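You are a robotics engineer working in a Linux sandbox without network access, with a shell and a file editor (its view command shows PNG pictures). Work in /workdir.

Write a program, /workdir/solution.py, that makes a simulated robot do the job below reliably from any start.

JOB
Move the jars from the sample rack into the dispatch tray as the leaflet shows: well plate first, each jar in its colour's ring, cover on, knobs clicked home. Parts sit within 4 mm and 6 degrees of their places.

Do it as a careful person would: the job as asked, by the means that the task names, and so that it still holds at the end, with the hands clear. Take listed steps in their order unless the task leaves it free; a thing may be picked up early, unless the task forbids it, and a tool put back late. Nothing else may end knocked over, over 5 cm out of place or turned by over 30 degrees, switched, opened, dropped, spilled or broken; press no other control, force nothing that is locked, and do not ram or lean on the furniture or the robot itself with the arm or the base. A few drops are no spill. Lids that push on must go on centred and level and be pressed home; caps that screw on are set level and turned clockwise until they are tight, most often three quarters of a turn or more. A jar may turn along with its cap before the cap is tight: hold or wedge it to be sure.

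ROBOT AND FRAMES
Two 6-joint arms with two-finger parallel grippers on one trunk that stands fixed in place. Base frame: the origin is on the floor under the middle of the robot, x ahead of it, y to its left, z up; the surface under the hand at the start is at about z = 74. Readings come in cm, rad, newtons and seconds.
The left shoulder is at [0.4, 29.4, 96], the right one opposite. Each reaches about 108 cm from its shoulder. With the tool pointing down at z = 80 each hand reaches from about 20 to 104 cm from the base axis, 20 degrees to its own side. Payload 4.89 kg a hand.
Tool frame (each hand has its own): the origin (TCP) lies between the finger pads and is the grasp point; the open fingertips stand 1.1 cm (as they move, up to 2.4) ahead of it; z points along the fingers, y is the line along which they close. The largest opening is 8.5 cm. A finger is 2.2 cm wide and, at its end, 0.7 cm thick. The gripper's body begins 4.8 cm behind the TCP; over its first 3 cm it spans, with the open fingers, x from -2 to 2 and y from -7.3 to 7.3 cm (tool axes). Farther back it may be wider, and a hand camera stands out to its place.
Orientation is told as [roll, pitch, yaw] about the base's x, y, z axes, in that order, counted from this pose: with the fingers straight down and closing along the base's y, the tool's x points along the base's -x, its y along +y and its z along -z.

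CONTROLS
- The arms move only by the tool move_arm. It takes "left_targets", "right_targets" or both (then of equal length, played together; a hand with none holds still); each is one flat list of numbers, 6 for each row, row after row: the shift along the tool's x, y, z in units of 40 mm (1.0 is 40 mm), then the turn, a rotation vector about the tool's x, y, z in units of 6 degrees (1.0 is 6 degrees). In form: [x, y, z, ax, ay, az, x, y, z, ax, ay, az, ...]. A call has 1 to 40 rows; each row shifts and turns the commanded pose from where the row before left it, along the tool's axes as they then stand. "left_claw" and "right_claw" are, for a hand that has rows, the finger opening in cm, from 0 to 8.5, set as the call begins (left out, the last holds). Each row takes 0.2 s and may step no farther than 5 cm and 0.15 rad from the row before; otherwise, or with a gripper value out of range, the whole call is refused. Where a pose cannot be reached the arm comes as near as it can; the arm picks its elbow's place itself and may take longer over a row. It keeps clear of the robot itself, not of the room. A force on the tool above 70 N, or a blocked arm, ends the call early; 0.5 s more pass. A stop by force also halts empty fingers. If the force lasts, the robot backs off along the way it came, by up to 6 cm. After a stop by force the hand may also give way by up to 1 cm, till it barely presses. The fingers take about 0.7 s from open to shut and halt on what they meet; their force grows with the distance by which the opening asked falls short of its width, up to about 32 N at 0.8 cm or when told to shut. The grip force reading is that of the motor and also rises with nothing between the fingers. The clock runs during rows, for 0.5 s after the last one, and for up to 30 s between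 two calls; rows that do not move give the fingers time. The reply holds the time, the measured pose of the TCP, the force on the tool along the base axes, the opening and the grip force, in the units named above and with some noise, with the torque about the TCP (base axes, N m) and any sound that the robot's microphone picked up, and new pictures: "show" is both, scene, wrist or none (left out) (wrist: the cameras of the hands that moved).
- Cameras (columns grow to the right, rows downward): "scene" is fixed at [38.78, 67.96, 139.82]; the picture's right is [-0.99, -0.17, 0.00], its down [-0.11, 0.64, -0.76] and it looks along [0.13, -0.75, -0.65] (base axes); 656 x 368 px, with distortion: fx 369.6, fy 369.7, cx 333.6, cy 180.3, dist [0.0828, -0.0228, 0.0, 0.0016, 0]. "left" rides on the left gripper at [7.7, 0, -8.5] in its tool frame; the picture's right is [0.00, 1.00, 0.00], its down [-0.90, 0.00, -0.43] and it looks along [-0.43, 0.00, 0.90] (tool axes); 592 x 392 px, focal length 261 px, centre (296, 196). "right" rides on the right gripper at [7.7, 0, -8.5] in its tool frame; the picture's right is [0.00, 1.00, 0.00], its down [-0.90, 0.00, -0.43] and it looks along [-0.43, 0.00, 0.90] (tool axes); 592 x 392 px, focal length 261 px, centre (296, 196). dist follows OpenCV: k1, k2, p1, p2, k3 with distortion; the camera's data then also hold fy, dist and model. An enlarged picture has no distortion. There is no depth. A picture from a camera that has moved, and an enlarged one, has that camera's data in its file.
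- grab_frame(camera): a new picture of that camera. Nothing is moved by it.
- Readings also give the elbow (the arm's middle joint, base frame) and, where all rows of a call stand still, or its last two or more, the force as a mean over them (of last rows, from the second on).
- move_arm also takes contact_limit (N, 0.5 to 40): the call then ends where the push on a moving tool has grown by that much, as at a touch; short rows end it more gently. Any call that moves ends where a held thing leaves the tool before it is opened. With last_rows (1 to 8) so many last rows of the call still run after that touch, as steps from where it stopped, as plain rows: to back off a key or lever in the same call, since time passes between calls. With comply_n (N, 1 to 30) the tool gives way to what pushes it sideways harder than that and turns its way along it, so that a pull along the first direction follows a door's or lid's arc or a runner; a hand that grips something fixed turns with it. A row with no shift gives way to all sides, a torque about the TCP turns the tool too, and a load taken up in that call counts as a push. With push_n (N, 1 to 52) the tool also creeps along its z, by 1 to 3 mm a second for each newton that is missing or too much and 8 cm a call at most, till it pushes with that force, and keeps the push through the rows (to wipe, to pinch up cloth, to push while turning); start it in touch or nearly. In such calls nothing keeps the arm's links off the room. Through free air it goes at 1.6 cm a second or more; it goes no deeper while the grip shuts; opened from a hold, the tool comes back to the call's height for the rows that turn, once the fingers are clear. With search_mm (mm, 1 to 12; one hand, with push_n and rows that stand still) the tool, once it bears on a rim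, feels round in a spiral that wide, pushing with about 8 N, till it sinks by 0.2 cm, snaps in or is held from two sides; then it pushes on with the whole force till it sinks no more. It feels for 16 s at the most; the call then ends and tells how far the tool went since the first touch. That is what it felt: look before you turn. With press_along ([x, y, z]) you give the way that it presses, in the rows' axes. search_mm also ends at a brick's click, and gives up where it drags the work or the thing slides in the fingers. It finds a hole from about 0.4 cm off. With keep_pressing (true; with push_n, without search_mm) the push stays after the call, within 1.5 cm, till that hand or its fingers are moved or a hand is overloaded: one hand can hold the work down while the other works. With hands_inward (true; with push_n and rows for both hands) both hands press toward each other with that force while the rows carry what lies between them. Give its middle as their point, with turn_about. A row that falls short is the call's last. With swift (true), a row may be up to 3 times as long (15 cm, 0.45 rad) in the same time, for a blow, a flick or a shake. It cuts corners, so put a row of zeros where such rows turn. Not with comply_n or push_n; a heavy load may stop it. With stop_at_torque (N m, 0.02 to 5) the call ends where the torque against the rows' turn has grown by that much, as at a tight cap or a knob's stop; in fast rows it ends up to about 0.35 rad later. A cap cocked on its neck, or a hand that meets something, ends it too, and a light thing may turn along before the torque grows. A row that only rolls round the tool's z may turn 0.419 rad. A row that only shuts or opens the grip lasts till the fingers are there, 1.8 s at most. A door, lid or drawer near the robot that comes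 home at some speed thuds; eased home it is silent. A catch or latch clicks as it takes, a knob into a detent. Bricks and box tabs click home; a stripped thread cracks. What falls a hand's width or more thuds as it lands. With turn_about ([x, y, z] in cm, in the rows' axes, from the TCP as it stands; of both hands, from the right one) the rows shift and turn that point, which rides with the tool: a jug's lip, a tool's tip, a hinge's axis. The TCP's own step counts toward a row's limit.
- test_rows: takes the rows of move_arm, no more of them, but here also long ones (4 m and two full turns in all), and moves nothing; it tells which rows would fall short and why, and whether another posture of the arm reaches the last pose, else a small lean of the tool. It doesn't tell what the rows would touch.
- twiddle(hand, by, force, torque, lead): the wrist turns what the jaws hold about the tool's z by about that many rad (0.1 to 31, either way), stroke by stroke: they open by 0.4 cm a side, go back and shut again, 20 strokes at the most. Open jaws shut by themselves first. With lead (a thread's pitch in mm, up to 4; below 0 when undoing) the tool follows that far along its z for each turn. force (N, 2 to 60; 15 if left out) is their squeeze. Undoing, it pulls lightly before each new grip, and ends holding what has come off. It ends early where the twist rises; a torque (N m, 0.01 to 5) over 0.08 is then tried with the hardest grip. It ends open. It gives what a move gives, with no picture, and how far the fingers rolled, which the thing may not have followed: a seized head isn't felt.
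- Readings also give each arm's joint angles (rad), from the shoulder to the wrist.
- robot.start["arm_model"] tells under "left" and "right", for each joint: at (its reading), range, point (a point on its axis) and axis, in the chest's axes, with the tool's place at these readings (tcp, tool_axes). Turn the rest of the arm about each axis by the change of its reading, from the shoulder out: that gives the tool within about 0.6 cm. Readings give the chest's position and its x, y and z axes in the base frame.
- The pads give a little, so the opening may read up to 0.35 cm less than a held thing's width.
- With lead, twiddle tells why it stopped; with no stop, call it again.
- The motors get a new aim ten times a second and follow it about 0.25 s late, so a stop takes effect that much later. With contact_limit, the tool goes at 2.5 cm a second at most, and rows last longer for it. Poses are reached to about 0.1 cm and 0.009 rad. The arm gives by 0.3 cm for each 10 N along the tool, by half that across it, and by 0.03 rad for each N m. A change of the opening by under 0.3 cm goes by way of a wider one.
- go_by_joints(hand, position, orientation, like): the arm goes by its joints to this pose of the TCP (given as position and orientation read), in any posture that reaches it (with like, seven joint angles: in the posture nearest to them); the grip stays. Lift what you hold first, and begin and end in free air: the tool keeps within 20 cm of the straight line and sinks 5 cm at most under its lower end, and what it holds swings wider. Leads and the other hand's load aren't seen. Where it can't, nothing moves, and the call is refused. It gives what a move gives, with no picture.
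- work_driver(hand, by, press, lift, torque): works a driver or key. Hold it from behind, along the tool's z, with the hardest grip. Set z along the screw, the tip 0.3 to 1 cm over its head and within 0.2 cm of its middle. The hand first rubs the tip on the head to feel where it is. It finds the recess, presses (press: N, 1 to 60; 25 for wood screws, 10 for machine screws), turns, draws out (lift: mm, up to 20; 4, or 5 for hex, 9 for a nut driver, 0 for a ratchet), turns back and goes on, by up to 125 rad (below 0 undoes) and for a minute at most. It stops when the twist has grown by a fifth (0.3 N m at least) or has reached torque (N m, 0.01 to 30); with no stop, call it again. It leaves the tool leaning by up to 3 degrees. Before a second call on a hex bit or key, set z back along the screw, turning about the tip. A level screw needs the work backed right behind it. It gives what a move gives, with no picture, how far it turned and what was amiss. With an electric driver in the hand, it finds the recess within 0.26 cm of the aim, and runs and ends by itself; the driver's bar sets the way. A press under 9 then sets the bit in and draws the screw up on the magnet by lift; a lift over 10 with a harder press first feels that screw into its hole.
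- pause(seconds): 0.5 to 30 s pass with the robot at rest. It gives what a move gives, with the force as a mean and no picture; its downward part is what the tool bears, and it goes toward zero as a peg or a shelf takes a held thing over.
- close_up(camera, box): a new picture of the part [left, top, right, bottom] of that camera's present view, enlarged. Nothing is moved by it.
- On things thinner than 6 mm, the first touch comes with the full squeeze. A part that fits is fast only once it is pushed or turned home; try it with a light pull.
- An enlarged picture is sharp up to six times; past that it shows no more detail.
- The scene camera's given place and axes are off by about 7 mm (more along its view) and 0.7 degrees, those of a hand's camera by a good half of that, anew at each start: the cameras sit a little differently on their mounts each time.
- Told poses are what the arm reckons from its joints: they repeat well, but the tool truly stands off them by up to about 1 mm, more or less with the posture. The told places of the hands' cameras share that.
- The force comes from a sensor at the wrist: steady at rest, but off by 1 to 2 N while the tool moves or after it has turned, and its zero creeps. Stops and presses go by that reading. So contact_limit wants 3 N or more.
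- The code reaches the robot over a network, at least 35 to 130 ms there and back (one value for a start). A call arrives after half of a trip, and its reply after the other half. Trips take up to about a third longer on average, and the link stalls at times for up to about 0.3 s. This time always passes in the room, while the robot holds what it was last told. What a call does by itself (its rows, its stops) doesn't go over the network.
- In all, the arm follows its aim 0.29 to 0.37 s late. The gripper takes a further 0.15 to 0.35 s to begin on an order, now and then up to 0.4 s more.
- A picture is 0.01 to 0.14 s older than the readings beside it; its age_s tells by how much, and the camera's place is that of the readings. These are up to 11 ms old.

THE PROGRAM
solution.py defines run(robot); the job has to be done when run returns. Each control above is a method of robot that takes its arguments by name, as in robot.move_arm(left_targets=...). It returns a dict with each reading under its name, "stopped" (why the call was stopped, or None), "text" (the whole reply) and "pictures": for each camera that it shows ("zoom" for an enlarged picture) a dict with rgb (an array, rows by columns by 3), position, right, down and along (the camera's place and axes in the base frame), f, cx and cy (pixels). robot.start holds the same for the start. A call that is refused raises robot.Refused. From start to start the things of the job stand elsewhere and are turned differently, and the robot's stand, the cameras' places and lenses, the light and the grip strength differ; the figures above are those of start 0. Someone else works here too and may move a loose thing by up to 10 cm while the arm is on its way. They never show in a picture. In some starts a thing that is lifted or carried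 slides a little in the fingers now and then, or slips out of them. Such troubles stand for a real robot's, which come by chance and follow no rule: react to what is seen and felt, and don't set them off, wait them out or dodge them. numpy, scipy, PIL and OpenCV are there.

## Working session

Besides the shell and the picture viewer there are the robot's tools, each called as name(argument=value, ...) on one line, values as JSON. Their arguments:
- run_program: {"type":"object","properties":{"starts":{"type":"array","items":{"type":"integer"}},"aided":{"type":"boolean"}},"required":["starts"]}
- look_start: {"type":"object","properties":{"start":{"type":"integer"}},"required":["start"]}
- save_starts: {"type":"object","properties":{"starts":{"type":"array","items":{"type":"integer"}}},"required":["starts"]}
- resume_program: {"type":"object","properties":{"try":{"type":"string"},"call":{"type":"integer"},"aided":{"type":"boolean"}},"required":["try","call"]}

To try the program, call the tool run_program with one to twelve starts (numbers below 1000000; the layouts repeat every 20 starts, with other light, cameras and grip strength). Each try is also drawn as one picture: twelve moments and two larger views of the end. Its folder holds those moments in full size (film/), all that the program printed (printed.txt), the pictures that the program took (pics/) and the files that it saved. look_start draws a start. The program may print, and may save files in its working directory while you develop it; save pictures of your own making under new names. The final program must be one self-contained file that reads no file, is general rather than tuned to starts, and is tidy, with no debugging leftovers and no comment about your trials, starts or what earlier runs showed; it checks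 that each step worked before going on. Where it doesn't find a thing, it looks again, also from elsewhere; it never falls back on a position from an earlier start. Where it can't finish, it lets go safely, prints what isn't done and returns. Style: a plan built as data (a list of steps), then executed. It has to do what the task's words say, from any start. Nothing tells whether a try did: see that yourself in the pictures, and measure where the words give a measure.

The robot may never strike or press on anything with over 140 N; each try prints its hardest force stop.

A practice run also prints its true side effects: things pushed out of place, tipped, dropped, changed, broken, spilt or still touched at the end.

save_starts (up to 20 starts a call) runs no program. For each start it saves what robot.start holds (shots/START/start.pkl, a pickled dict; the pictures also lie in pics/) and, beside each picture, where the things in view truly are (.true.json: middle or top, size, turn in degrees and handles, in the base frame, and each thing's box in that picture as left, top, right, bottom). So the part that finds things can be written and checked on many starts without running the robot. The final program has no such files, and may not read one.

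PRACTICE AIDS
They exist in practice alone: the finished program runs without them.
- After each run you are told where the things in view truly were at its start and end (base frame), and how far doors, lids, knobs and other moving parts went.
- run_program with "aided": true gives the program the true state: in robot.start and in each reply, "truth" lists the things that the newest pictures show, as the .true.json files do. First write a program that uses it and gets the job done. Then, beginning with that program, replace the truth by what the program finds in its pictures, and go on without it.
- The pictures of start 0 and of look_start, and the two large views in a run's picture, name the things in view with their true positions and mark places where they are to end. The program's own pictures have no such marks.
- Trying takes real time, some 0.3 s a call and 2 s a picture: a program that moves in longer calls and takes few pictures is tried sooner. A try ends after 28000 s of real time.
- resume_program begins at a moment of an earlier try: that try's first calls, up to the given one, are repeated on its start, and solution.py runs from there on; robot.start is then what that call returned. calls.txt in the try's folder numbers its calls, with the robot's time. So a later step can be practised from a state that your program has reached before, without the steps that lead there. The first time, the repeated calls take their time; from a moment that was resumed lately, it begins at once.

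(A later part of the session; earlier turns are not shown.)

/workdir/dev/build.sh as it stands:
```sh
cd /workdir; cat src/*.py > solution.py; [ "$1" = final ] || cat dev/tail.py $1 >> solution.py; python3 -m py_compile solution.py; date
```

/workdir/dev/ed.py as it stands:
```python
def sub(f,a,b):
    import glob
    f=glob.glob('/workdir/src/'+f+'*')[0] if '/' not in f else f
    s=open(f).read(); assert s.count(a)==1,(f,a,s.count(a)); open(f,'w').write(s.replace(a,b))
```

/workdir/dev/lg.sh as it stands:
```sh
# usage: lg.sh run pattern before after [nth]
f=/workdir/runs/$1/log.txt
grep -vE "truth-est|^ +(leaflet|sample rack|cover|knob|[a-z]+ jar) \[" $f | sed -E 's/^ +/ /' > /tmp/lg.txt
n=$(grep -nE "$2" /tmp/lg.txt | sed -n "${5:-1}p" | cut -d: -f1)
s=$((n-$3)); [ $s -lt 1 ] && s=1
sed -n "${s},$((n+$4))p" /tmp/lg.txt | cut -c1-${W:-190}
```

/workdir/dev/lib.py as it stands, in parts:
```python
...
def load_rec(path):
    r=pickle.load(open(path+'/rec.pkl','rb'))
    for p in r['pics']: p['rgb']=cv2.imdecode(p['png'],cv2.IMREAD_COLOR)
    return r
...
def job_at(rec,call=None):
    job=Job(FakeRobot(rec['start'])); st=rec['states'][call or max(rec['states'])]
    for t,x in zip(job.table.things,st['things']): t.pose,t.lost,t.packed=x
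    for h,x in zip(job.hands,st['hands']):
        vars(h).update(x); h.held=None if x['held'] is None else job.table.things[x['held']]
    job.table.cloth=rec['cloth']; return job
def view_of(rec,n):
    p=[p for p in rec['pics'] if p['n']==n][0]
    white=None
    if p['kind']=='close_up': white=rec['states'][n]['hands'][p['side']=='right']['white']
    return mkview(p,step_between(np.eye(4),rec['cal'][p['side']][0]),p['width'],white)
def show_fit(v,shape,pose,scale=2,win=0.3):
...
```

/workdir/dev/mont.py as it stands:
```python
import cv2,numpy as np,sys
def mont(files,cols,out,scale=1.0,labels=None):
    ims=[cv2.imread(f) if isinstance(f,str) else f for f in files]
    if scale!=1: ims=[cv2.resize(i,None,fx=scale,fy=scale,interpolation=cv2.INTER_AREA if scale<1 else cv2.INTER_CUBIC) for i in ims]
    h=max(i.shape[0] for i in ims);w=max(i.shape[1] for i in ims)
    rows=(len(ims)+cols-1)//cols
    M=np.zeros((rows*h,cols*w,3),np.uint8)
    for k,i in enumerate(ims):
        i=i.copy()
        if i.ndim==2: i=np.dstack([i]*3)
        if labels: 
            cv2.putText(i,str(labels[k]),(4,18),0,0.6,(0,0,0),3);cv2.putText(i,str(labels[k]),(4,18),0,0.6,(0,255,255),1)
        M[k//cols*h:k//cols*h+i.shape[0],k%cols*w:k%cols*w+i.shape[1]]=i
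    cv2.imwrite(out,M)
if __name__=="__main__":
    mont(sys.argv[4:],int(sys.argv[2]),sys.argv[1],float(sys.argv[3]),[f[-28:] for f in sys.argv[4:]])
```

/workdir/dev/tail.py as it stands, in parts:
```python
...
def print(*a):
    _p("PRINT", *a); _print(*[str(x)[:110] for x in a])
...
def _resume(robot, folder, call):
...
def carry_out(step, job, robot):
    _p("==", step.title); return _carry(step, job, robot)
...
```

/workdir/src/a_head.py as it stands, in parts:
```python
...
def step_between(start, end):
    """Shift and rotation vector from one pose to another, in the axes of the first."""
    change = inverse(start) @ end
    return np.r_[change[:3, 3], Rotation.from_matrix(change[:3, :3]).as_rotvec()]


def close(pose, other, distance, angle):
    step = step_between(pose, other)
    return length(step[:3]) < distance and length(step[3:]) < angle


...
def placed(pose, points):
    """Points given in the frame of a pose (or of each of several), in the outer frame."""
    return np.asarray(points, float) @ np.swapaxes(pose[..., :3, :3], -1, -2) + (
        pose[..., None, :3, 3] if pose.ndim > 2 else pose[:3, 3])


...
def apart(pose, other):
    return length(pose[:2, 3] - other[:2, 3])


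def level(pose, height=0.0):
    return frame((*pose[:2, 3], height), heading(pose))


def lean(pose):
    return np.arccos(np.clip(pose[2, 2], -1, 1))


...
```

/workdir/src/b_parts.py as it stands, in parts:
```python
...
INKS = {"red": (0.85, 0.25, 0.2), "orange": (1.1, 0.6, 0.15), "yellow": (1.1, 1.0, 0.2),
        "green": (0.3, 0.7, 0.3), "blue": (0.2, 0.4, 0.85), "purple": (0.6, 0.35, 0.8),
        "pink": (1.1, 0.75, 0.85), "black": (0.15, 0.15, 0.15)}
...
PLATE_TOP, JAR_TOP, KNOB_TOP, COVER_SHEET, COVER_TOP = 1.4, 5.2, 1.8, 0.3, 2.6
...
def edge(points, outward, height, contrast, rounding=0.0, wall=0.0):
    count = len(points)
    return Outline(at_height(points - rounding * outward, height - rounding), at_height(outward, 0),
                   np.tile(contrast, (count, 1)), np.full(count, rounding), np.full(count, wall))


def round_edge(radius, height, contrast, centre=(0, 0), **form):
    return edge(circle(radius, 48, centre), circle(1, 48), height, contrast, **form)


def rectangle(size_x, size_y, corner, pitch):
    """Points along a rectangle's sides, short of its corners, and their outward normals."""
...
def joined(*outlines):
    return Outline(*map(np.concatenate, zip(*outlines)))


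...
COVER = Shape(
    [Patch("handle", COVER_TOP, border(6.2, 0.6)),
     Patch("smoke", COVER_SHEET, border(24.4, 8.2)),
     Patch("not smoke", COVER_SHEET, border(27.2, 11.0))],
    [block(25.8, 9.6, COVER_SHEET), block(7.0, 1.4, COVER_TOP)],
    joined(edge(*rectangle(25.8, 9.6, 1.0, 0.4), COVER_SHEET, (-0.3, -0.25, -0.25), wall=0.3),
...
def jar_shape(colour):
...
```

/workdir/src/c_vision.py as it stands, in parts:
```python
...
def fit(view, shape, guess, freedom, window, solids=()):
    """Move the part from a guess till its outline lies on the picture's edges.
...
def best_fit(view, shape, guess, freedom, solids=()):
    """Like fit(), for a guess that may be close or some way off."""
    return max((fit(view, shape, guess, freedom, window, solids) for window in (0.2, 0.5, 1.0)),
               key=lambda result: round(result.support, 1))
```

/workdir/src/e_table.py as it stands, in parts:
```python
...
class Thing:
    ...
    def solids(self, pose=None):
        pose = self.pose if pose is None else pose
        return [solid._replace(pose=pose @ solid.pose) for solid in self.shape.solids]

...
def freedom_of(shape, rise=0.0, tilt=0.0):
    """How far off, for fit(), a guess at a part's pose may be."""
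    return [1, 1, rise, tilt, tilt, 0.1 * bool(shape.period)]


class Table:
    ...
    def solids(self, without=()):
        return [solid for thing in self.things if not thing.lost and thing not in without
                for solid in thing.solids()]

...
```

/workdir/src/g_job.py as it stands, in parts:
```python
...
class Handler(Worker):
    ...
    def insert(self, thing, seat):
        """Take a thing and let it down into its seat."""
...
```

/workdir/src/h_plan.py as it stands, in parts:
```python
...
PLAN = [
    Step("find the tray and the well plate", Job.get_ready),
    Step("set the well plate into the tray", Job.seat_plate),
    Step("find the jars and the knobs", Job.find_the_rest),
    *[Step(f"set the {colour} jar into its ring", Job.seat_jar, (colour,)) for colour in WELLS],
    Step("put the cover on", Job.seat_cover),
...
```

View /workdir/start0/pics/000_scene.png

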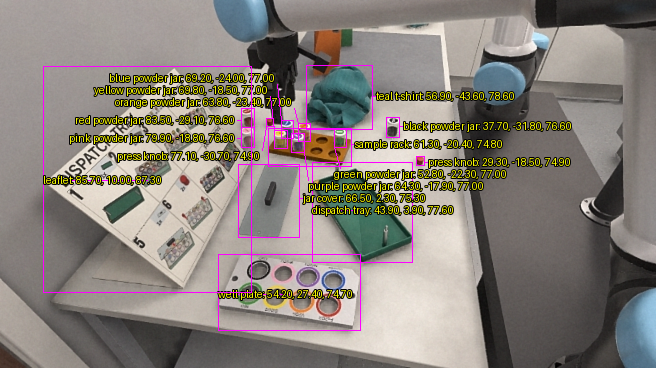

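```bash
cd /workdir && ls runs runs/012_start8 && bash dev/lg.sh 012_start8 "== put the cover" 0 70
```

```text
runs:
002_start0
003_start0
006_start4
007_start4
008_start4
009_start3
009_start4
010_start4
011_start3
011_start4
011_start5
011_start6
012_start10
012_start8

runs/012_start8:
calls.txt
film
film.png
log.txt
pics
printed.txt
rec.pkl
solution.py
== put the cover on
> locate_tray (left)
 > look_at (left,dispatch tray)
 #203 t418.6 right 27  [36.06, -56.02, 108.05] [-0.002, 0.0, -0.002] F [-2.8, 1.6, 0.3] w 5.05 0.0  
 #204 t423.0 left 18  [54.19, 19.57, 91.56] [-0.002, 0.005, -0.002] F [-0.3, -2.5, -1.6] w 6.53 0.1  
 TRUE sample rack [59.7, -7.0, 74.8] yaw 14.0 tilt 0 in tool [ -5.65 -26.53  16.79]
 TRUE leaflet [86.3, 21.0, 87.3] yaw -85.0 tilt 0 in tool [-32.13   1.5    4.1 ]
 < look_at  -> view#205
 bestfit view#205 Fit([52.55 19.12 0.00 | r0.0 p-0.0 y-90.4] sup 0.97 shown 0.94 doubt 0.022) moved [ 0.196  0.158  0.     0.    -0.    -0.002]
 bestfit view#205 Fit([52.50 19.25 0.70 | r-0.0 p-0.0 y-90.4] sup 0.91 shown 0.64 doubt 0.016) moved [-0.064 -0.039 -0.     0.    -0.     0.002]
< locate_tray  -> view#205
> insert (cover)
 > fetch (cover)
 < grasp_for (left,cover) -> ([68.05 19.50 2.35 | r0.0 p0.0 y-0.8],0.05)
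 < grasp_for (right,cover) -> ([68.05 19.50 2.35 | r0.0 p0.0 y-0.8],0.21)
 > pick (left,cover)
 #206 t424.8 left 2 {'left_claw': 8.5} [54.18, 19.58, 91.56] [-0.002, 0.005, -0.002] F [-0.2, -2.4, -1.5] w 8.53 0.1  
 > approach (left,cover)
 < grasp_for (left,cover) -> ([68.05 19.50 2.35 | r0.0 p0.0 y-0.8],0.05)
 #207 t427.4 left 9  [68.07, 19.54, 83.44] [-0.002, 0.007, -0.011] F [-0.2, -3.6, -1.7] w 8.53 0.0  
 bestfit view#208 Fit([68.22 19.53 -0.00 | r-0.0 p0.0 y89.3] sup 0.81 shown 0.97 doubt 0.017) moved [ 0.031 -0.166 -0.    -0.     0.     0.001]
 < grasp_for (left,cover) -> ([68.22 19.53 2.35 | r-0.0 p-0.0 y-0.7],0.04)
 #209 t429.6 left 6  [68.2, 19.49, 79.18] [0.0, 0.007, -0.011] F [0.3, -2.9, -1.9] w 8.53 0.1  
 < approach  -> [68.22 19.53 2.35 | r-0.0 p-0.0 y-0.7]
 #210 t431.9 left 8 {'contact_limit': 5} [68.24, 19.51, 76.34] [-0.003, -0.003, -0.01] F [0.1, 0.0, 0.4] w 8.53 0.0  
 #211 t433.5 left 2 {'left_claw': 5.8} [68.23, 19.51, 76.37] [-0.003, -0.003, -0.009] F [-0.4, 0.4, 0.9] w 6.99 44.0  
 TRUE jar cover [68.2, 19.5, 75.3] yaw -91.0 tilt 0 in tool [ 0.03 -0.01  1.07]
 #212 t435.2 left 5  [68.18, 19.49, 78.8] [-0.003, -0.003, -0.01] F [-0.3, 0.1, -1.9] w 6.99 43.4  
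 TRUE jar cover [68.1, 19.5, 77.7] yaw -91.0 tilt 0 in tool [0.08 0.01 1.1 ]
 > check_grip (left)
 TRUE jar cover [68.2, 19.5, 77.7] yaw -91.0 tilt 0 in tool 
 bestfit view#213 Fit([68.22 19.38 2.40 | r-0.2 p0.3 y89.2] sup 0.77 shown 0.84 doubt 0.089) moved [-0.099 -0.05  -0.032 -0.003  0.005 -0.   ]
 hold [0.055 0.063 2.357] [-0.     0.001 -1.   ] width 6.99
 < fetch  -> left
 > line_up (left)
 #214 t439.0 left 13  [52.59, 19.04, 85.57] [-0.002, 0.0, -0.002] F [0.1, 0.1, -1.2] w 6.99 44.3  
 TRUE jar cover [52.5, 19.0, 84.5] yaw -90.0 tilt 0 in tool [ 0.09 -0.04  1.07]
 fit view#215 Fit([52.61 19.13 -0.00 | r-0.0 p0.0 y-90.4] sup 0.88 shown 0.74 doubt 0.021) moved [-0.007  0.065 -0.    -0.     0.     0.   ]
 > check_grip (left)
 TRUE jar cover [52.6, 19.1, 84.5] yaw -90.0 tilt 0 in tool 
 bestfit view#216 Fit([52.62 18.92 9.15 | r-0.2 p0.1 y89.7] sup 0.62 shown 0.84 doubt 0.084) moved [-0.179 -0.086 -0.063 -0.003 -0.002  0.002]
 ! check_grip the cover is not seen in the fingers
 ! line_up the cover is not seen in the fingers
! insert the cover is not seen in the fingers
PRINT While trying to put the cover on: the cover is not seen in the fingers.
> set_down (left)
 #217 t442.9 left 13  [68.29, 19.5, 79.39] [-0.004, -0.004, -0.011] F [-0.2, 0.1, -1.1] w 6.99 44.5  
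 TRUE jar cover [68.3, 19.5, 78.3] yaw -91.0 tilt 0 in tool [-0.01  0.    1.09]
 #218 t445.4 left 9 {'contact_limit': 4} [68.34, 19.48, 76.38] [-0.004, -0.004, -0.011] F [0.1, -0.5, 0.2] w 6.99 43.7 STOP stopped in row 9 (left hand): the force on the tool changed by as 
 TRUE jar cover [68.3, 19.5, 75.3] yaw -91.0 tilt 0 in tool [0.04 0.02 1.08]
 > let_go (left)
 #219 t446.9 left 2 {'left_claw': 8.5} [68.34, 19.48, 76.38] [-0.004, -0.004, -0.011] F [0.5, -0.2, 0.2] w 8.53 0.1  
 #220 t449.0 left 7  [68.34, 19.46, 81.37] [-0.004, -0.004, -0.011] F [-0.5, 0.0, -0.5] w 8.53 0.1  
> locate_tray (left)
 > look_at (left,dispatch tray)
 #221 t451.6 left 9  [54.4, 19.31, 91.6] [0.004, 0.004, -0.012] F [0.0, -0.3, -0.2] w 8.53 0.1  
 < look_at  -> view#222
 bestfit view#222 Fit([52.58 19.13 -0.00 | r0.0 p0.0 y-90.4] sup 0.97 shown 0.96 doubt 0.022) moved [ 0.001 -0.031  0.     0.     0.     0.   ]
 bestfit view#222 Fit([52.52 19.25 0.70 | r-0.0 p-0.0 y-90.4] sup 0.91 shown 0.64 doubt 0.016) moved [-0.003  0.049 -0.     0.    -0.     0.   ]
< locate_tray  -> view#222
> insert (cover)
 > fetch (cover)
 < grasp_for (left,cover) -> ([68.29 19.53 2.37 | r0.0 p0.0 y-0.9],0.04)
 < grasp_for (right,cover) -> ([68.29 19.53 2.37 | r0.0 p0.0 y-0.9],0.20)
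 > pick (left,cover)
 > approach (left,cover)
 < grasp_for (left,cover) -> ([68.29 19.53 2.37 | r0.0 p0.0 y-0.9],0.04)
 #223 t454.5 left 9  [68.27, 19.55, 83.49] [0.004, 0.004, -0.012] F [-0.4, -0.2, -0.1] w 8.53 0.1  
 bestfit view#224 Fit([68.36 19.31 0.02 | r-0.0 p0.0 y89.3] sup 0.96 shown 0.98 doubt 0.018) moved [-0.226 -0.068 -0.    -0.     0.     0.004]
 < grasp_for (left,cover) -> ([68.36 19.31 2.37 | r-0.0 p-0.0 y-0.7],0.03)
 #225 t456.6 left 6  [68.4, 19.3, 79.29] [-0.004, 0.0, -0.012] F [-0.1, 0.0, -0.1] w 8.53 0.0  
```

```bash
cd /workdir && cat > /tmp/e1.py <<'EOF'
import sys; sys.path.insert(0,'dev')
from ed import sub
sub('b_','1.4, 5.2, 1.8, 0.3, 2.6','1.4, 5.2, 1.8, 0.4, 2.6')
sub('b_','''    joined(edge(*rectangle(25.8, 9.6, 1.0, 0.4), COVER_SHEET, (-0.3, -0.25, -0.25), wall=0.3),
           edge(*rectangle(7.0, 1.4, 0.4, 0.15), COVER_TOP, (-0.35, -0.4, -0.4),
                rounding=0.25, wall=1.9)),''','''    joined(edge(*rectangle(25.8, 9.6, 1.0, 0.4), COVER_SHEET, (-0.3, -0.25, -0.25),
                rounding=0.15, wall=0.1),
           edge(*rectangle(7.0, 1.4, 0.4, 0.15), COVER_TOP, (-0.35, -0.4, -0.4),
                rounding=0.3, wall=1.6)),''')
EOF
python3 /tmp/e1.py
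cat > /tmp/d.py <<'EOF'
import sys; sys.path.insert(0,'/workdir/dev')
from lib import *
ims=[]
for run in ('012_start8','012_start10'):
    rec=load_rec('runs/'+run)
    for p in rec['pics']:
        if p['held']=='cover' and 'check_grip' in p['by']:
            v=view_of(rec,p['n']); job=job_at(rec,p['n']-1)
            guess=v.tool@p['hold']
            posts=job.table.tray.solids()[1:]
            for w in (0.2,0.5,1.0):
                r=fit(v,COVER,guess,freedom_of(COVER,1,0.1),w,posts)
                print(run,p['n'],w,'%.2f'%r.support,step_between(guess,r.pose))
            r=fit(v,COVER,guess,[0.05,0.05,0.05,.003,.003,.003],0.2,posts)
            print(run,p['n'],'tight','%.2f'%r.support,step_between(guess,r.pose))
            ims.append(show_fit(v,COVER,r.pose,scale=2)[0])
cv2.imwrite('view/a.png',np.vstack(ims[:2]))
print(len(ims))
EOF
python3 /tmp/d.py
```

```text
012_start8 213 0.2 0.98 [ 0.022  0.06   0.021 -0.001  0.001 -0.001]
012_start8 213 0.5 0.98 [ 0.022  0.06   0.021 -0.001  0.001 -0.001]
012_start8 213 1.0 0.75 [-0.035 -0.016  0.067 -0.073 -0.006  0.001]
012_start8 213 tight 0.98 [ 0.008  0.059  0.019 -0.001 -0.    -0.   ]
012_start8 216 0.2 0.84 [-0.064  0.018  0.011 -0.    -0.004  0.001]
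012_start8 216 0.5 0.84 [-0.064  0.018  0.011 -0.    -0.004  0.001]
012_start8 216 1.0 0.84 [-0.064  0.018  0.011 -0.    -0.004  0.001]
012_start8 216 tight 0.83 [-0.008  0.018  0.01  -0.    -0.001 -0.   ]
012_start8 229 0.2 0.99 [ 0.034  0.103  0.016 -0.002  0.003 -0.002]
012_start8 229 0.5 0.99 [ 0.034  0.103  0.016 -0.002  0.003 -0.002]
012_start8 229 1.0 0.75 [-0.017  0.044  0.05  -0.058 -0.002 -0.001]
012_start8 229 tight 0.99 [ 0.002  0.101  0.014 -0.002  0.    -0.001]
012_start8 232 0.2 0.84 [-0.04   0.014  0.008 -0.001 -0.003  0.001]
012_start8 232 0.5 0.84 [-0.04   0.014  0.008 -0.001 -0.003  0.001]
012_start8 232 1.0 0.84 [-0.04   0.015  0.008 -0.001 -0.003  0.001]
012_start8 232 tight 0.83 [-0.001  0.014  0.007 -0.    -0.001 -0.   ]
012_start10 215 0.2 0.87 [-0.013 -0.006  0.036 -0.007 -0.003  0.   ]
012_start10 215 0.5 0.87 [-0.013 -0.006  0.036 -0.007 -0.003  0.   ]
012_start10 215 1.0 0.68 [-0.436 -0.077  0.335 -0.182  0.012 -0.002]
012_start10 215 tight 0.87 [ 0.002  0.     0.043 -0.004 -0.001 -0.   ]
012_start10 218 0.2 0.89 [ 0.449  0.139 -0.266  0.177 -0.013  0.002]
012_start10 218 0.5 0.90 [ 0.448  0.139 -0.266  0.177 -0.013  0.002]
012_start10 218 1.0 0.90 [ 0.449  0.139 -0.266  0.177 -0.013  0.002]
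012_start10 218 tight 0.64 [ 0.009  0.018 -0.012  0.002 -0.001  0.   ]
012_start10 235 0.2 0.87 [-0.018 -0.031  0.045 -0.007 -0.004  0.001]
012_start10 235 0.5 0.87 [-0.018 -0.031  0.045 -0.007 -0.004  0.001]
012_start10 235 1.0 0.64 [-0.444 -0.102  0.358 -0.188  0.009 -0.001]
012_start10 235 tight 0.87 [ 0.004 -0.024  0.053 -0.004 -0.001  0.   ]
012_start10 238 0.2 0.88 [ 0.467  0.129 -0.274  0.172 -0.01   0.001]
012_start10 238 0.5 0.88 [ 0.461  0.142 -0.277  0.182 -0.011  0.001]
012_start10 238 1.0 0.88 [ 0.461  0.142 -0.277  0.182 -0.011  0.001]
012_start10 238 tight 0.58 [-0.002  0.02   0.004  0.002 -0.    -0.   ]
8
```

View /workdir/view/a.png

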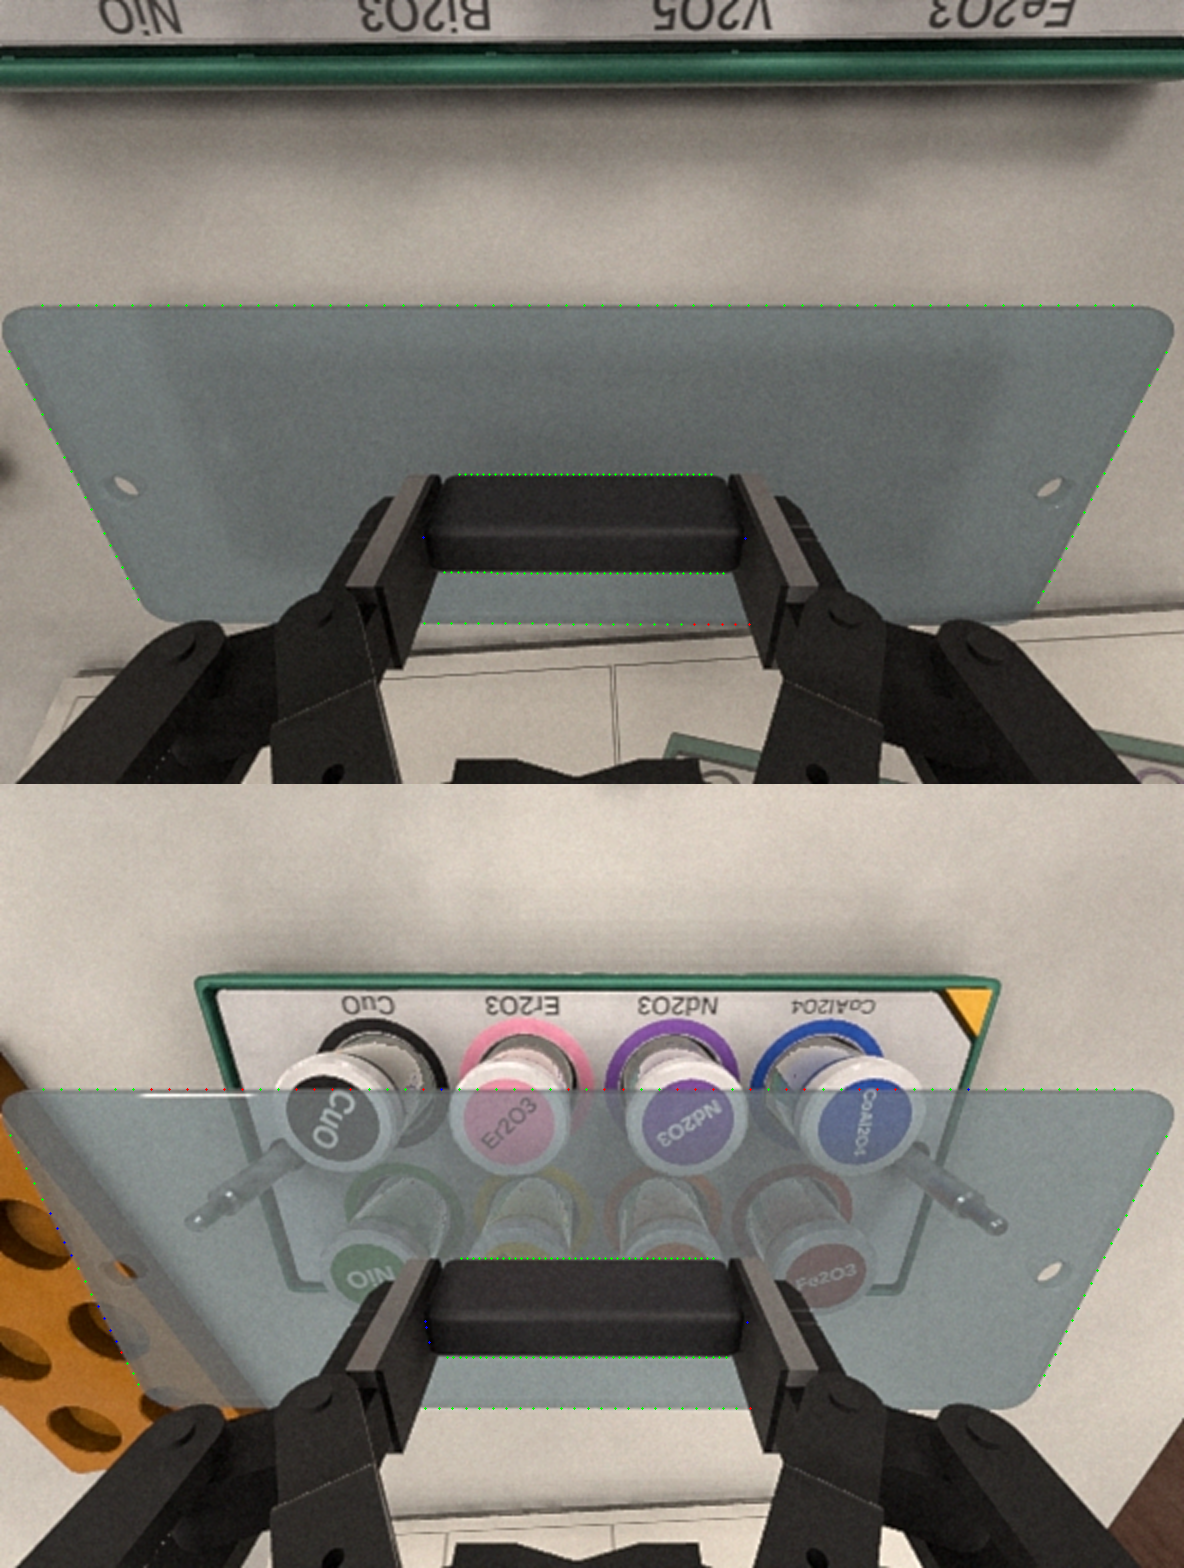

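```bash
cd /workdir && cat > /tmp/d.py <<'EOF'
import sys; sys.path.insert(0,'/workdir/dev')
from lib import *
def js(colour,k):
    c=np.subtract(INKS[colour],1.1)
    if colour!='black': c=c-k*c.mean()
    return jar_shape(colour)._replace(outline=round_edge(1.35,JAR_TOP,c))
for run in ('012_start8','012_start10','011_start5','011_start6'):
    rec=load_rec('runs/'+run)
    for p in rec['pics']:
        if p['held'] and 'jar' in p['held'] and 'check_grip' in p['by']:
            col=p['held'].split()[0]
            if 'states' not in rec: continue
            v=view_of(rec,p['n'])
            guess=v.tool@p['hold']; 
            tr=[x for x in p['truth'] if col in x['name']][0]
            guess=level(guess,guess[2,3])
            s=''
            for k in (0,1):
                r=best_fit(v,js(col,k),guess,freedom_of(js(col,k),1,0.1))
                top=placed(r.pose,[0,0,2.6])
                s+=' | %.2f lean %4.1f %s'%(r.support,np.degrees(lean(r.pose)),(top+[0,0,74]-tr['centre']).round(2))
            print(run[-3:],p['n'],col.ljust(6),tr.get('tilt'),s)
EOF
python3 /tmp/d.py | cut -c1-130 | awk 'NR<=60'
```

```text
rt8 70 red    0  | 1.00 lean  0.3 [-0.01 -0.03 -0.1 ] | 1.00 lean  0.3 [-0.03 -0.03 -0.07]
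rt8 73 red    0  | 1.00 lean  0.2 [-0.08 -0.02 -0.03] | 1.00 lean  0.3 [-0.08 -0.04 -0.01]
rt8 76 red    0  | 1.00 lean  0.2 [-0.04  0.04 -0.09] | 1.00 lean  0.3 [-0.04  0.02 -0.06]
rt8 87 orange 0  | 1.00 lean  0.1 [-0.05 -0.07 -0.  ] | 1.00 lean  0.1 [-0.05 -0.08  0.01]
rt8 90 orange 0  | 1.00 lean  0.1 [-0.04 -0.02 -0.05] | 1.00 lean  0.1 [-0.04 -0.03 -0.04]
rt8 93 orange 0  | 1.00 lean  0.1 [-0.03 -0.02 -0.08] | 1.00 lean  0.1 [-0.03 -0.03 -0.07]
rt8 104 yellow 0  | 1.00 lean  0.2 [ 0.02 -0.05 -0.02] | 1.00 lean  0.2 [ 0.02 -0.05 -0.01]
rt8 107 yellow 0  | 1.00 lean  0.2 [-0.01 -0.01 -0.06] | 1.00 lean  0.2 [-0.01 -0.01 -0.05]
rt8 110 yellow 0  | 1.00 lean  0.2 [-0.02 -0.01 -0.07] | 1.00 lean  0.2 [-0.02 -0.02 -0.06]
rt8 124 green  1  | 1.00 lean  0.8 [-0.03 -0.1  -0.02] | 1.00 lean  0.9 [-0.03 -0.08 -0.  ]
rt8 127 green  0  | 1.00 lean  0.1 [-0.07 -0.05 -0.05] | 1.00 lean  0.1 [-0.06 -0.03 -0.03]
rt8 131 green  0  | 1.00 lean  0.1 [-0.06 -0.13 -0.06] | 1.00 lean  0.1 [-0.06 -0.1  -0.03]
rt8 142 blue   0  | 1.00 lean  0.4 [ 0.   -0.08 -0.  ] | 0.92 lean  0.4 [-0.02 -0.04  0.06]
rt8 145 blue   0  | 1.00 lean  0.3 [-0.03 -0.03 -0.08] | 0.85 lean  0.3 [-0.08 -0.04 -0.01]
rt8 148 blue   0  | 1.00 lean  0.3 [ 0.   -0.03 -0.07] | 0.83 lean  0.3 [-0.05 -0.05 -0.  ]
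rt8 159 purple 0  | 1.00 lean  0.2 [-0.05 -0.08 -0.07] | 1.00 lean  0.1 [-0.09 -0.07 -0.02]
rt8 162 purple 0  | 1.00 lean  0.3 [-0.06 -0.12 -0.06] | 1.00 lean  0.1 [-0.07 -0.1  -0.03]
rt8 165 purple 0  | 1.00 lean  0.2 [-0.04 -0.04 -0.08] | 1.00 lean  0.3 [-0.05 -0.02 -0.04]
rt8 176 pink   0  | 1.00 lean  0.2 [-0.01 -0.01 -0.02] | 1.00 lean  0.2 [-0.01 -0.01 -0.02]
rt8 179 pink   0  | 0.73 lean  7.0 [ 0.19 -0.15  0.16] | 1.00 lean  0.2 [-0.03 -0.02 -0.08]
rt8 182 pink   0  | 1.00 lean  0.1 [-0.09 -0.1  -0.06] | 1.00 lean  0.2 [-0.08 -0.1  -0.06]
rt8 193 black  0  | 1.00 lean  0.2 [-0.02 -0.04 -0.05] | 1.00 lean  0.2 [-0.02 -0.04 -0.05]
rt8 196 black  0  | 1.00 lean  0.1 [-0.04 -0.03 -0.11] | 1.00 lean  0.1 [-0.04 -0.03 -0.11]
rt8 199 black  0  | 1.00 lean  0.1 [ 0.   -0.09 -0.09] | 1.00 lean  0.1 [ 0.   -0.09 -0.09]
t10 69 red    0  | 1.00 lean  0.1 [ 0.06  0.03 -0.08] | 1.00 lean  0.1 [ 0.04  0.01 -0.04]
t10 72 red    0  | 1.00 lean  0.0 [-0.03 -0.03 -0.12] | 1.00 lean  0.0 [-0.03 -0.05 -0.09]
t10 75 red    0  | 1.00 lean  0.0 [-0.04  0.03 -0.05] | 1.00 lean  0.1 [-0.04  0.01 -0.02]
t10 86 orange 0  | 1.00 lean  0.0 [ 0.01  0.02 -0.1 ] | 1.00 lean  0.0 [ 0.    0.02 -0.09]
t10 89 orange 0  | 1.00 lean  0.1 [ 0.01  0.   -0.09] | 1.00 lean  0.1 [ 0.01 -0.01 -0.07]
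t10 92 orange 0  | 1.00 lean  0.1 [-0.07  0.05 -0.07] | 1.00 lean  0.0 [-0.07  0.04 -0.05]
t10 103 yellow 0  | 1.00 lean  0.1 [-0.06 -0.03 -0.07] | 1.00 lean  0.1 [-0.06 -0.03 -0.07]
t10 106 yellow 0  | 1.00 lean  0.1 [-0.04  0.03 -0.01] | 1.00 lean  0.1 [-0.04  0.03  0.  ]
t10 109 yellow 0  | 1.00 lean  0.1 [-0.05  0.03 -0.06] | 1.00 lean  0.1 [-0.05  0.03 -0.05]
t10 120 green  1  | 1.00 lean  0.6 [ 0.01  0.08 -0.05] | 1.00 lean  0.6 [ 0.01  0.06 -0.02]
t10 123 green  0  | 1.00 lean  0.1 [-0.05  0.   -0.02] | 1.00 lean  0.2 [-0.06 -0.01  0.  ]
t10 126 green  0  | 1.00 lean  0.1 [-0.03  0.07 -0.06] | 1.00 lean  0.2 [-0.03  0.06 -0.03]
t10 137 blue   0  | 1.00 lean  0.1 [0.03 0.02 0.  ] | 1.00 lean  0.2 [ 0.01 -0.01  0.05]
t10 140 blue   0  | 1.00 lean  0.1 [ 0.   -0.04 -0.05] | 0.98 lean  0.1 [-0.03 -0.06 -0.  ]
t10 143 blue   0  | 1.00 lean  0.0 [-0.01  0.03 -0.07] | 1.00 lean  0.0 [-0.05  0.01 -0.02]
t10 154 purple 0  | 1.00 lean  0.3 [-0.04  0.07 -0.1 ] | 1.00 lean  0.3 [-0.05  0.05 -0.05]
t10 157 purple 0  | 1.00 lean  0.4 [-0.07  0.   -0.06] | 1.00 lean  0.4 [-0.04 -0.03 -0.01]
t10 160 purple 0  | 1.00 lean  0.4 [-0.09 -0.02 -0.07] | 1.00 lean  0.2 [-0.07 -0.04 -0.02]
t10 171 pink   0  | 1.00 lean  0.2 [-0.09  0.02 -0.1 ] | 1.00 lean  0.1 [-0.09  0.02 -0.09]
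t10 174 pink   0  | 1.00 lean  0.3 [-0.   -0.02 -0.05] | 1.00 lean  0.3 [-0.   -0.02 -0.05]
t10 177 pink   0  | 0.77 lean  7.1 [ 0.22 -0.1   0.31] | 1.00 lean  0.2 [-0.02  0.03 -0.05]
t10 180 pink   7  | 0.75 lean  3.4 [ 0.11 -0.42  0.23] | 1.00 lean  6.7 [ 0.   -0.05 -0.11]
t10 184 pink   6  | 1.00 lean  5.5 [ 0.05 -0.08 -0.09] | 1.00 lean  5.5 [ 0.05 -0.08 -0.08]
t10 195 black  0  | 1.00 lean  0.3 [ 0.01 -0.04 -0.08] | 1.00 lean  0.3 [ 0.01 -0.04 -0.08]
t10 198 black  0  | 1.00 lean  0.2 [-0.01 -0.03 -0.12] | 1.00 lean  0.2 [-0.01 -0.03 -0.12]
t10 201 black  0  | 1.00 lean  0.2 [ 0.01 -0.01 -0.09] | 1.00 lean  0.2 [ 0.01 -0.01 -0.09]
rt5 69 red    0  | 1.00 lean  0.1 [ 0.01 -0.04 -0.02] | 1.00 lean  0.1 [ 0.01 -0.05 -0.  ]
rt5 72 red    0  | 1.00 lean  0.1 [ 0.08 -0.05 -0.01] | 1.00 lean  0.1 [ 0.09 -0.08  0.01]
rt5 75 red    0  | 1.00 lean  0.1 [ 0.06 -0.05 -0.06] | 1.00 lean  0.1 [ 0.06 -0.06 -0.04]
rt5 86 orange 0  | 1.00 lean  0.0 [ 0.06 -0.14 -0.09] | 1.00 lean  0.1 [ 0.06 -0.15 -0.08]
rt5 118 orange 0  | 1.00 lean  0.4 [ 0.07 -0.05 -0.07] | 1.00 lean  0.4 [ 0.07 -0.06 -0.06]
rt6 69 red    0  | 1.00 lean  0.0 [-0.02 -0.12 -0.05] | 1.00 lean  0.0 [-0.02 -0.1  -0.03]
rt6 72 red    17  | 0.62 lean  1.5 [ 0.42 -0.6  -1.55] | 0.58 lean  2.5 [ 0.6  -0.66 -1.65]
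rt6 75 red    23  | 0.58 lean  3.0 [ 0.73 -0.97 -1.72] | 0.50 lean  3.0 [ 0.72 -0.99 -1.72]
rt6 77 red    29  | 0.56 lean 11.6 [ 0.6  -0.19 -1.24] | 0.69 lean 26.4 [-0.14  0.16  0.  ]
rt6 89 red    0  | 1.00 lean  0.3 [0.06 0.   0.01] | 1.00 lean  0.2 [0.04 0.02 0.03]
```

```bash
cd /workdir && cat > /tmp/e1.py <<'EOF'
import sys; sys.path.insert(0,'dev')
from ed import sub
sub('b_','''def jar_shape(colour):
''','''def jar_shape(colour):
    lid = np.mean(INKS[colour]) if colour == "pink" else 1.1  # pink stands out by its hue alone
''')
sub('b_','np.subtract(INKS[colour], 1.1)),','np.subtract(INKS[colour], lid)),')
sub('g_','''        usable = np.isfinite(costs)
''','''        if apart(hand.aim, poses[0]) < 7:  # once there, turn only for a clear gain
            costs += [not close(hand.aim, pose, np.inf, 0.15) for pose in poses]
        usable = np.isfinite(costs)
''')
EOF
python3 /tmp/e1.py
cat > dev/x1.py <<'EOF'
def _run(robot):
    job = _resume(robot, "012_start8", 202)
    for step in PLAN[11:]:
        if not carry_out(step, job, robot): return
EOF
bash dev/build.sh dev/x1.py; sed -n 200,204p runs/012_start8/calls.txt | cut -c1-150
```

```text
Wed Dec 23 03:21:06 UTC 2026
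200 410.1 s move_arm
201 412.2 s move_arm
202 412.3 s grab_frame
203 418.6 s move_arm
204 423.0 s move_arm
```

resume_program(try="012_start8", call=202, aided=true)

```text
start 8: the program ran to its end; ended at 506 s after 58 calls; force stops 0; side effects: jt knob0 is still touched; picture: runs/013_start8/film.png
truly, at the start (base frame, cm): dispatch tray middle [52.4, 19.5, 77.6], turned -91.0 degrees; well plate middle [57.3, 41.0, 74.7], turned -2.0 degrees; red powder jar middle [35.3, -9.2, 76.6], turned 20.0 degrees; orange powder jar middle [40.1, 6.6, 76.6], turned 76.0 degrees; yellow powder jar middle [67.0, -2.3, 77.0], turned 15.0 degrees; green powder jar middle [48.1, -15.2, 76.6], turned -60.0 degrees; blue powder jar middle [68.4, -7.6, 77.0], turned -77.0 degrees; purple powder jar middle [61.7, -3.6, 77.0], turned -8.0 degrees; pink powder jar middle [78.6, -8.9, 76.6], turned 103.0 degrees; black powder jar middle [51.0, -6.4, 77.0], turned -54.0 degrees; jar cover middle [68.2, 19.7, 75.3], turned -91.0 degrees; press knob middle [30.3, 3.6, 74.9], turned 131.0 degrees; press knob middle [38.4, 20.7, 74.9], turned 95.0 degrees; sample rack middle [59.7, -7.0, 74.8], turned 14.0 degrees; teal t-shirt middle [56.9, -28.6, 78.6], its own corners (two of the hem, then the upper outer ends) [[66.7, -32.9, 74.2], [63.5, -31.0, 74.1], [66.5, -24.6, 77.1], [66.5, -26.1, 74.4]], the middle of its top edge [51.0, -26.5, 81.9], 12% lying open; leaflet middle [86.3, 21.0, 87.3], turned -85.0 degrees
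truly, at the end (base frame, cm): dispatch tray middle [52.5, 19.3, 77.6], turned -90.0 degrees; well plate middle [52.5, 19.4, 75.4], turned -90.0 degrees; red powder jar middle [55.3, 27.1, 77.3], turned 110.0 degrees; orange powder jar middle [55.3, 21.9, 77.3], turned 59.0 degrees; yellow powder jar middle [55.2, 16.7, 77.3], turned 41.0 degrees; green powder jar middle [55.3, 11.6, 77.3], turned -79.0 degrees; blue powder jar middle [49.8, 27.2, 77.3], turned 3.0 degrees; purple powder jar middle [49.8, 22.0, 77.3], turned -55.0 degrees; pink powder jar middle [49.8, 16.8, 77.3], turned 133.0 degrees; black powder jar middle [49.6, 11.6, 77.3], turned -34.0 degrees; jar cover middle [52.6, 19.3, 81.2], turned -90.0 degrees; press knob middle [30.7, -3.2, 77.3], turned 132.0 degrees; press knob middle [38.4, 20.7, 74.9], turned 95.0 degrees; sample rack middle [59.7, -7.0, 74.8], turned 14.0 degrees; teal t-shirt middle [56.9, -28.6, 78.6], its own corners (two of the hem, then the upper outer ends) [[66.7, -32.9, 74.2], [63.5, -31.0, 74.1], [66.5, -24.6, 77.1], [66.5, -26.1, 74.4]], the middle of its top edge [51.0, -26.5, 81.9], 12% lying open
While trying to click the first knob home: the fingers did not close on the knob.
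While trying to click the first knob home: the knob is not seen in the fingers.
cpu 12 s, 19 pictures
```

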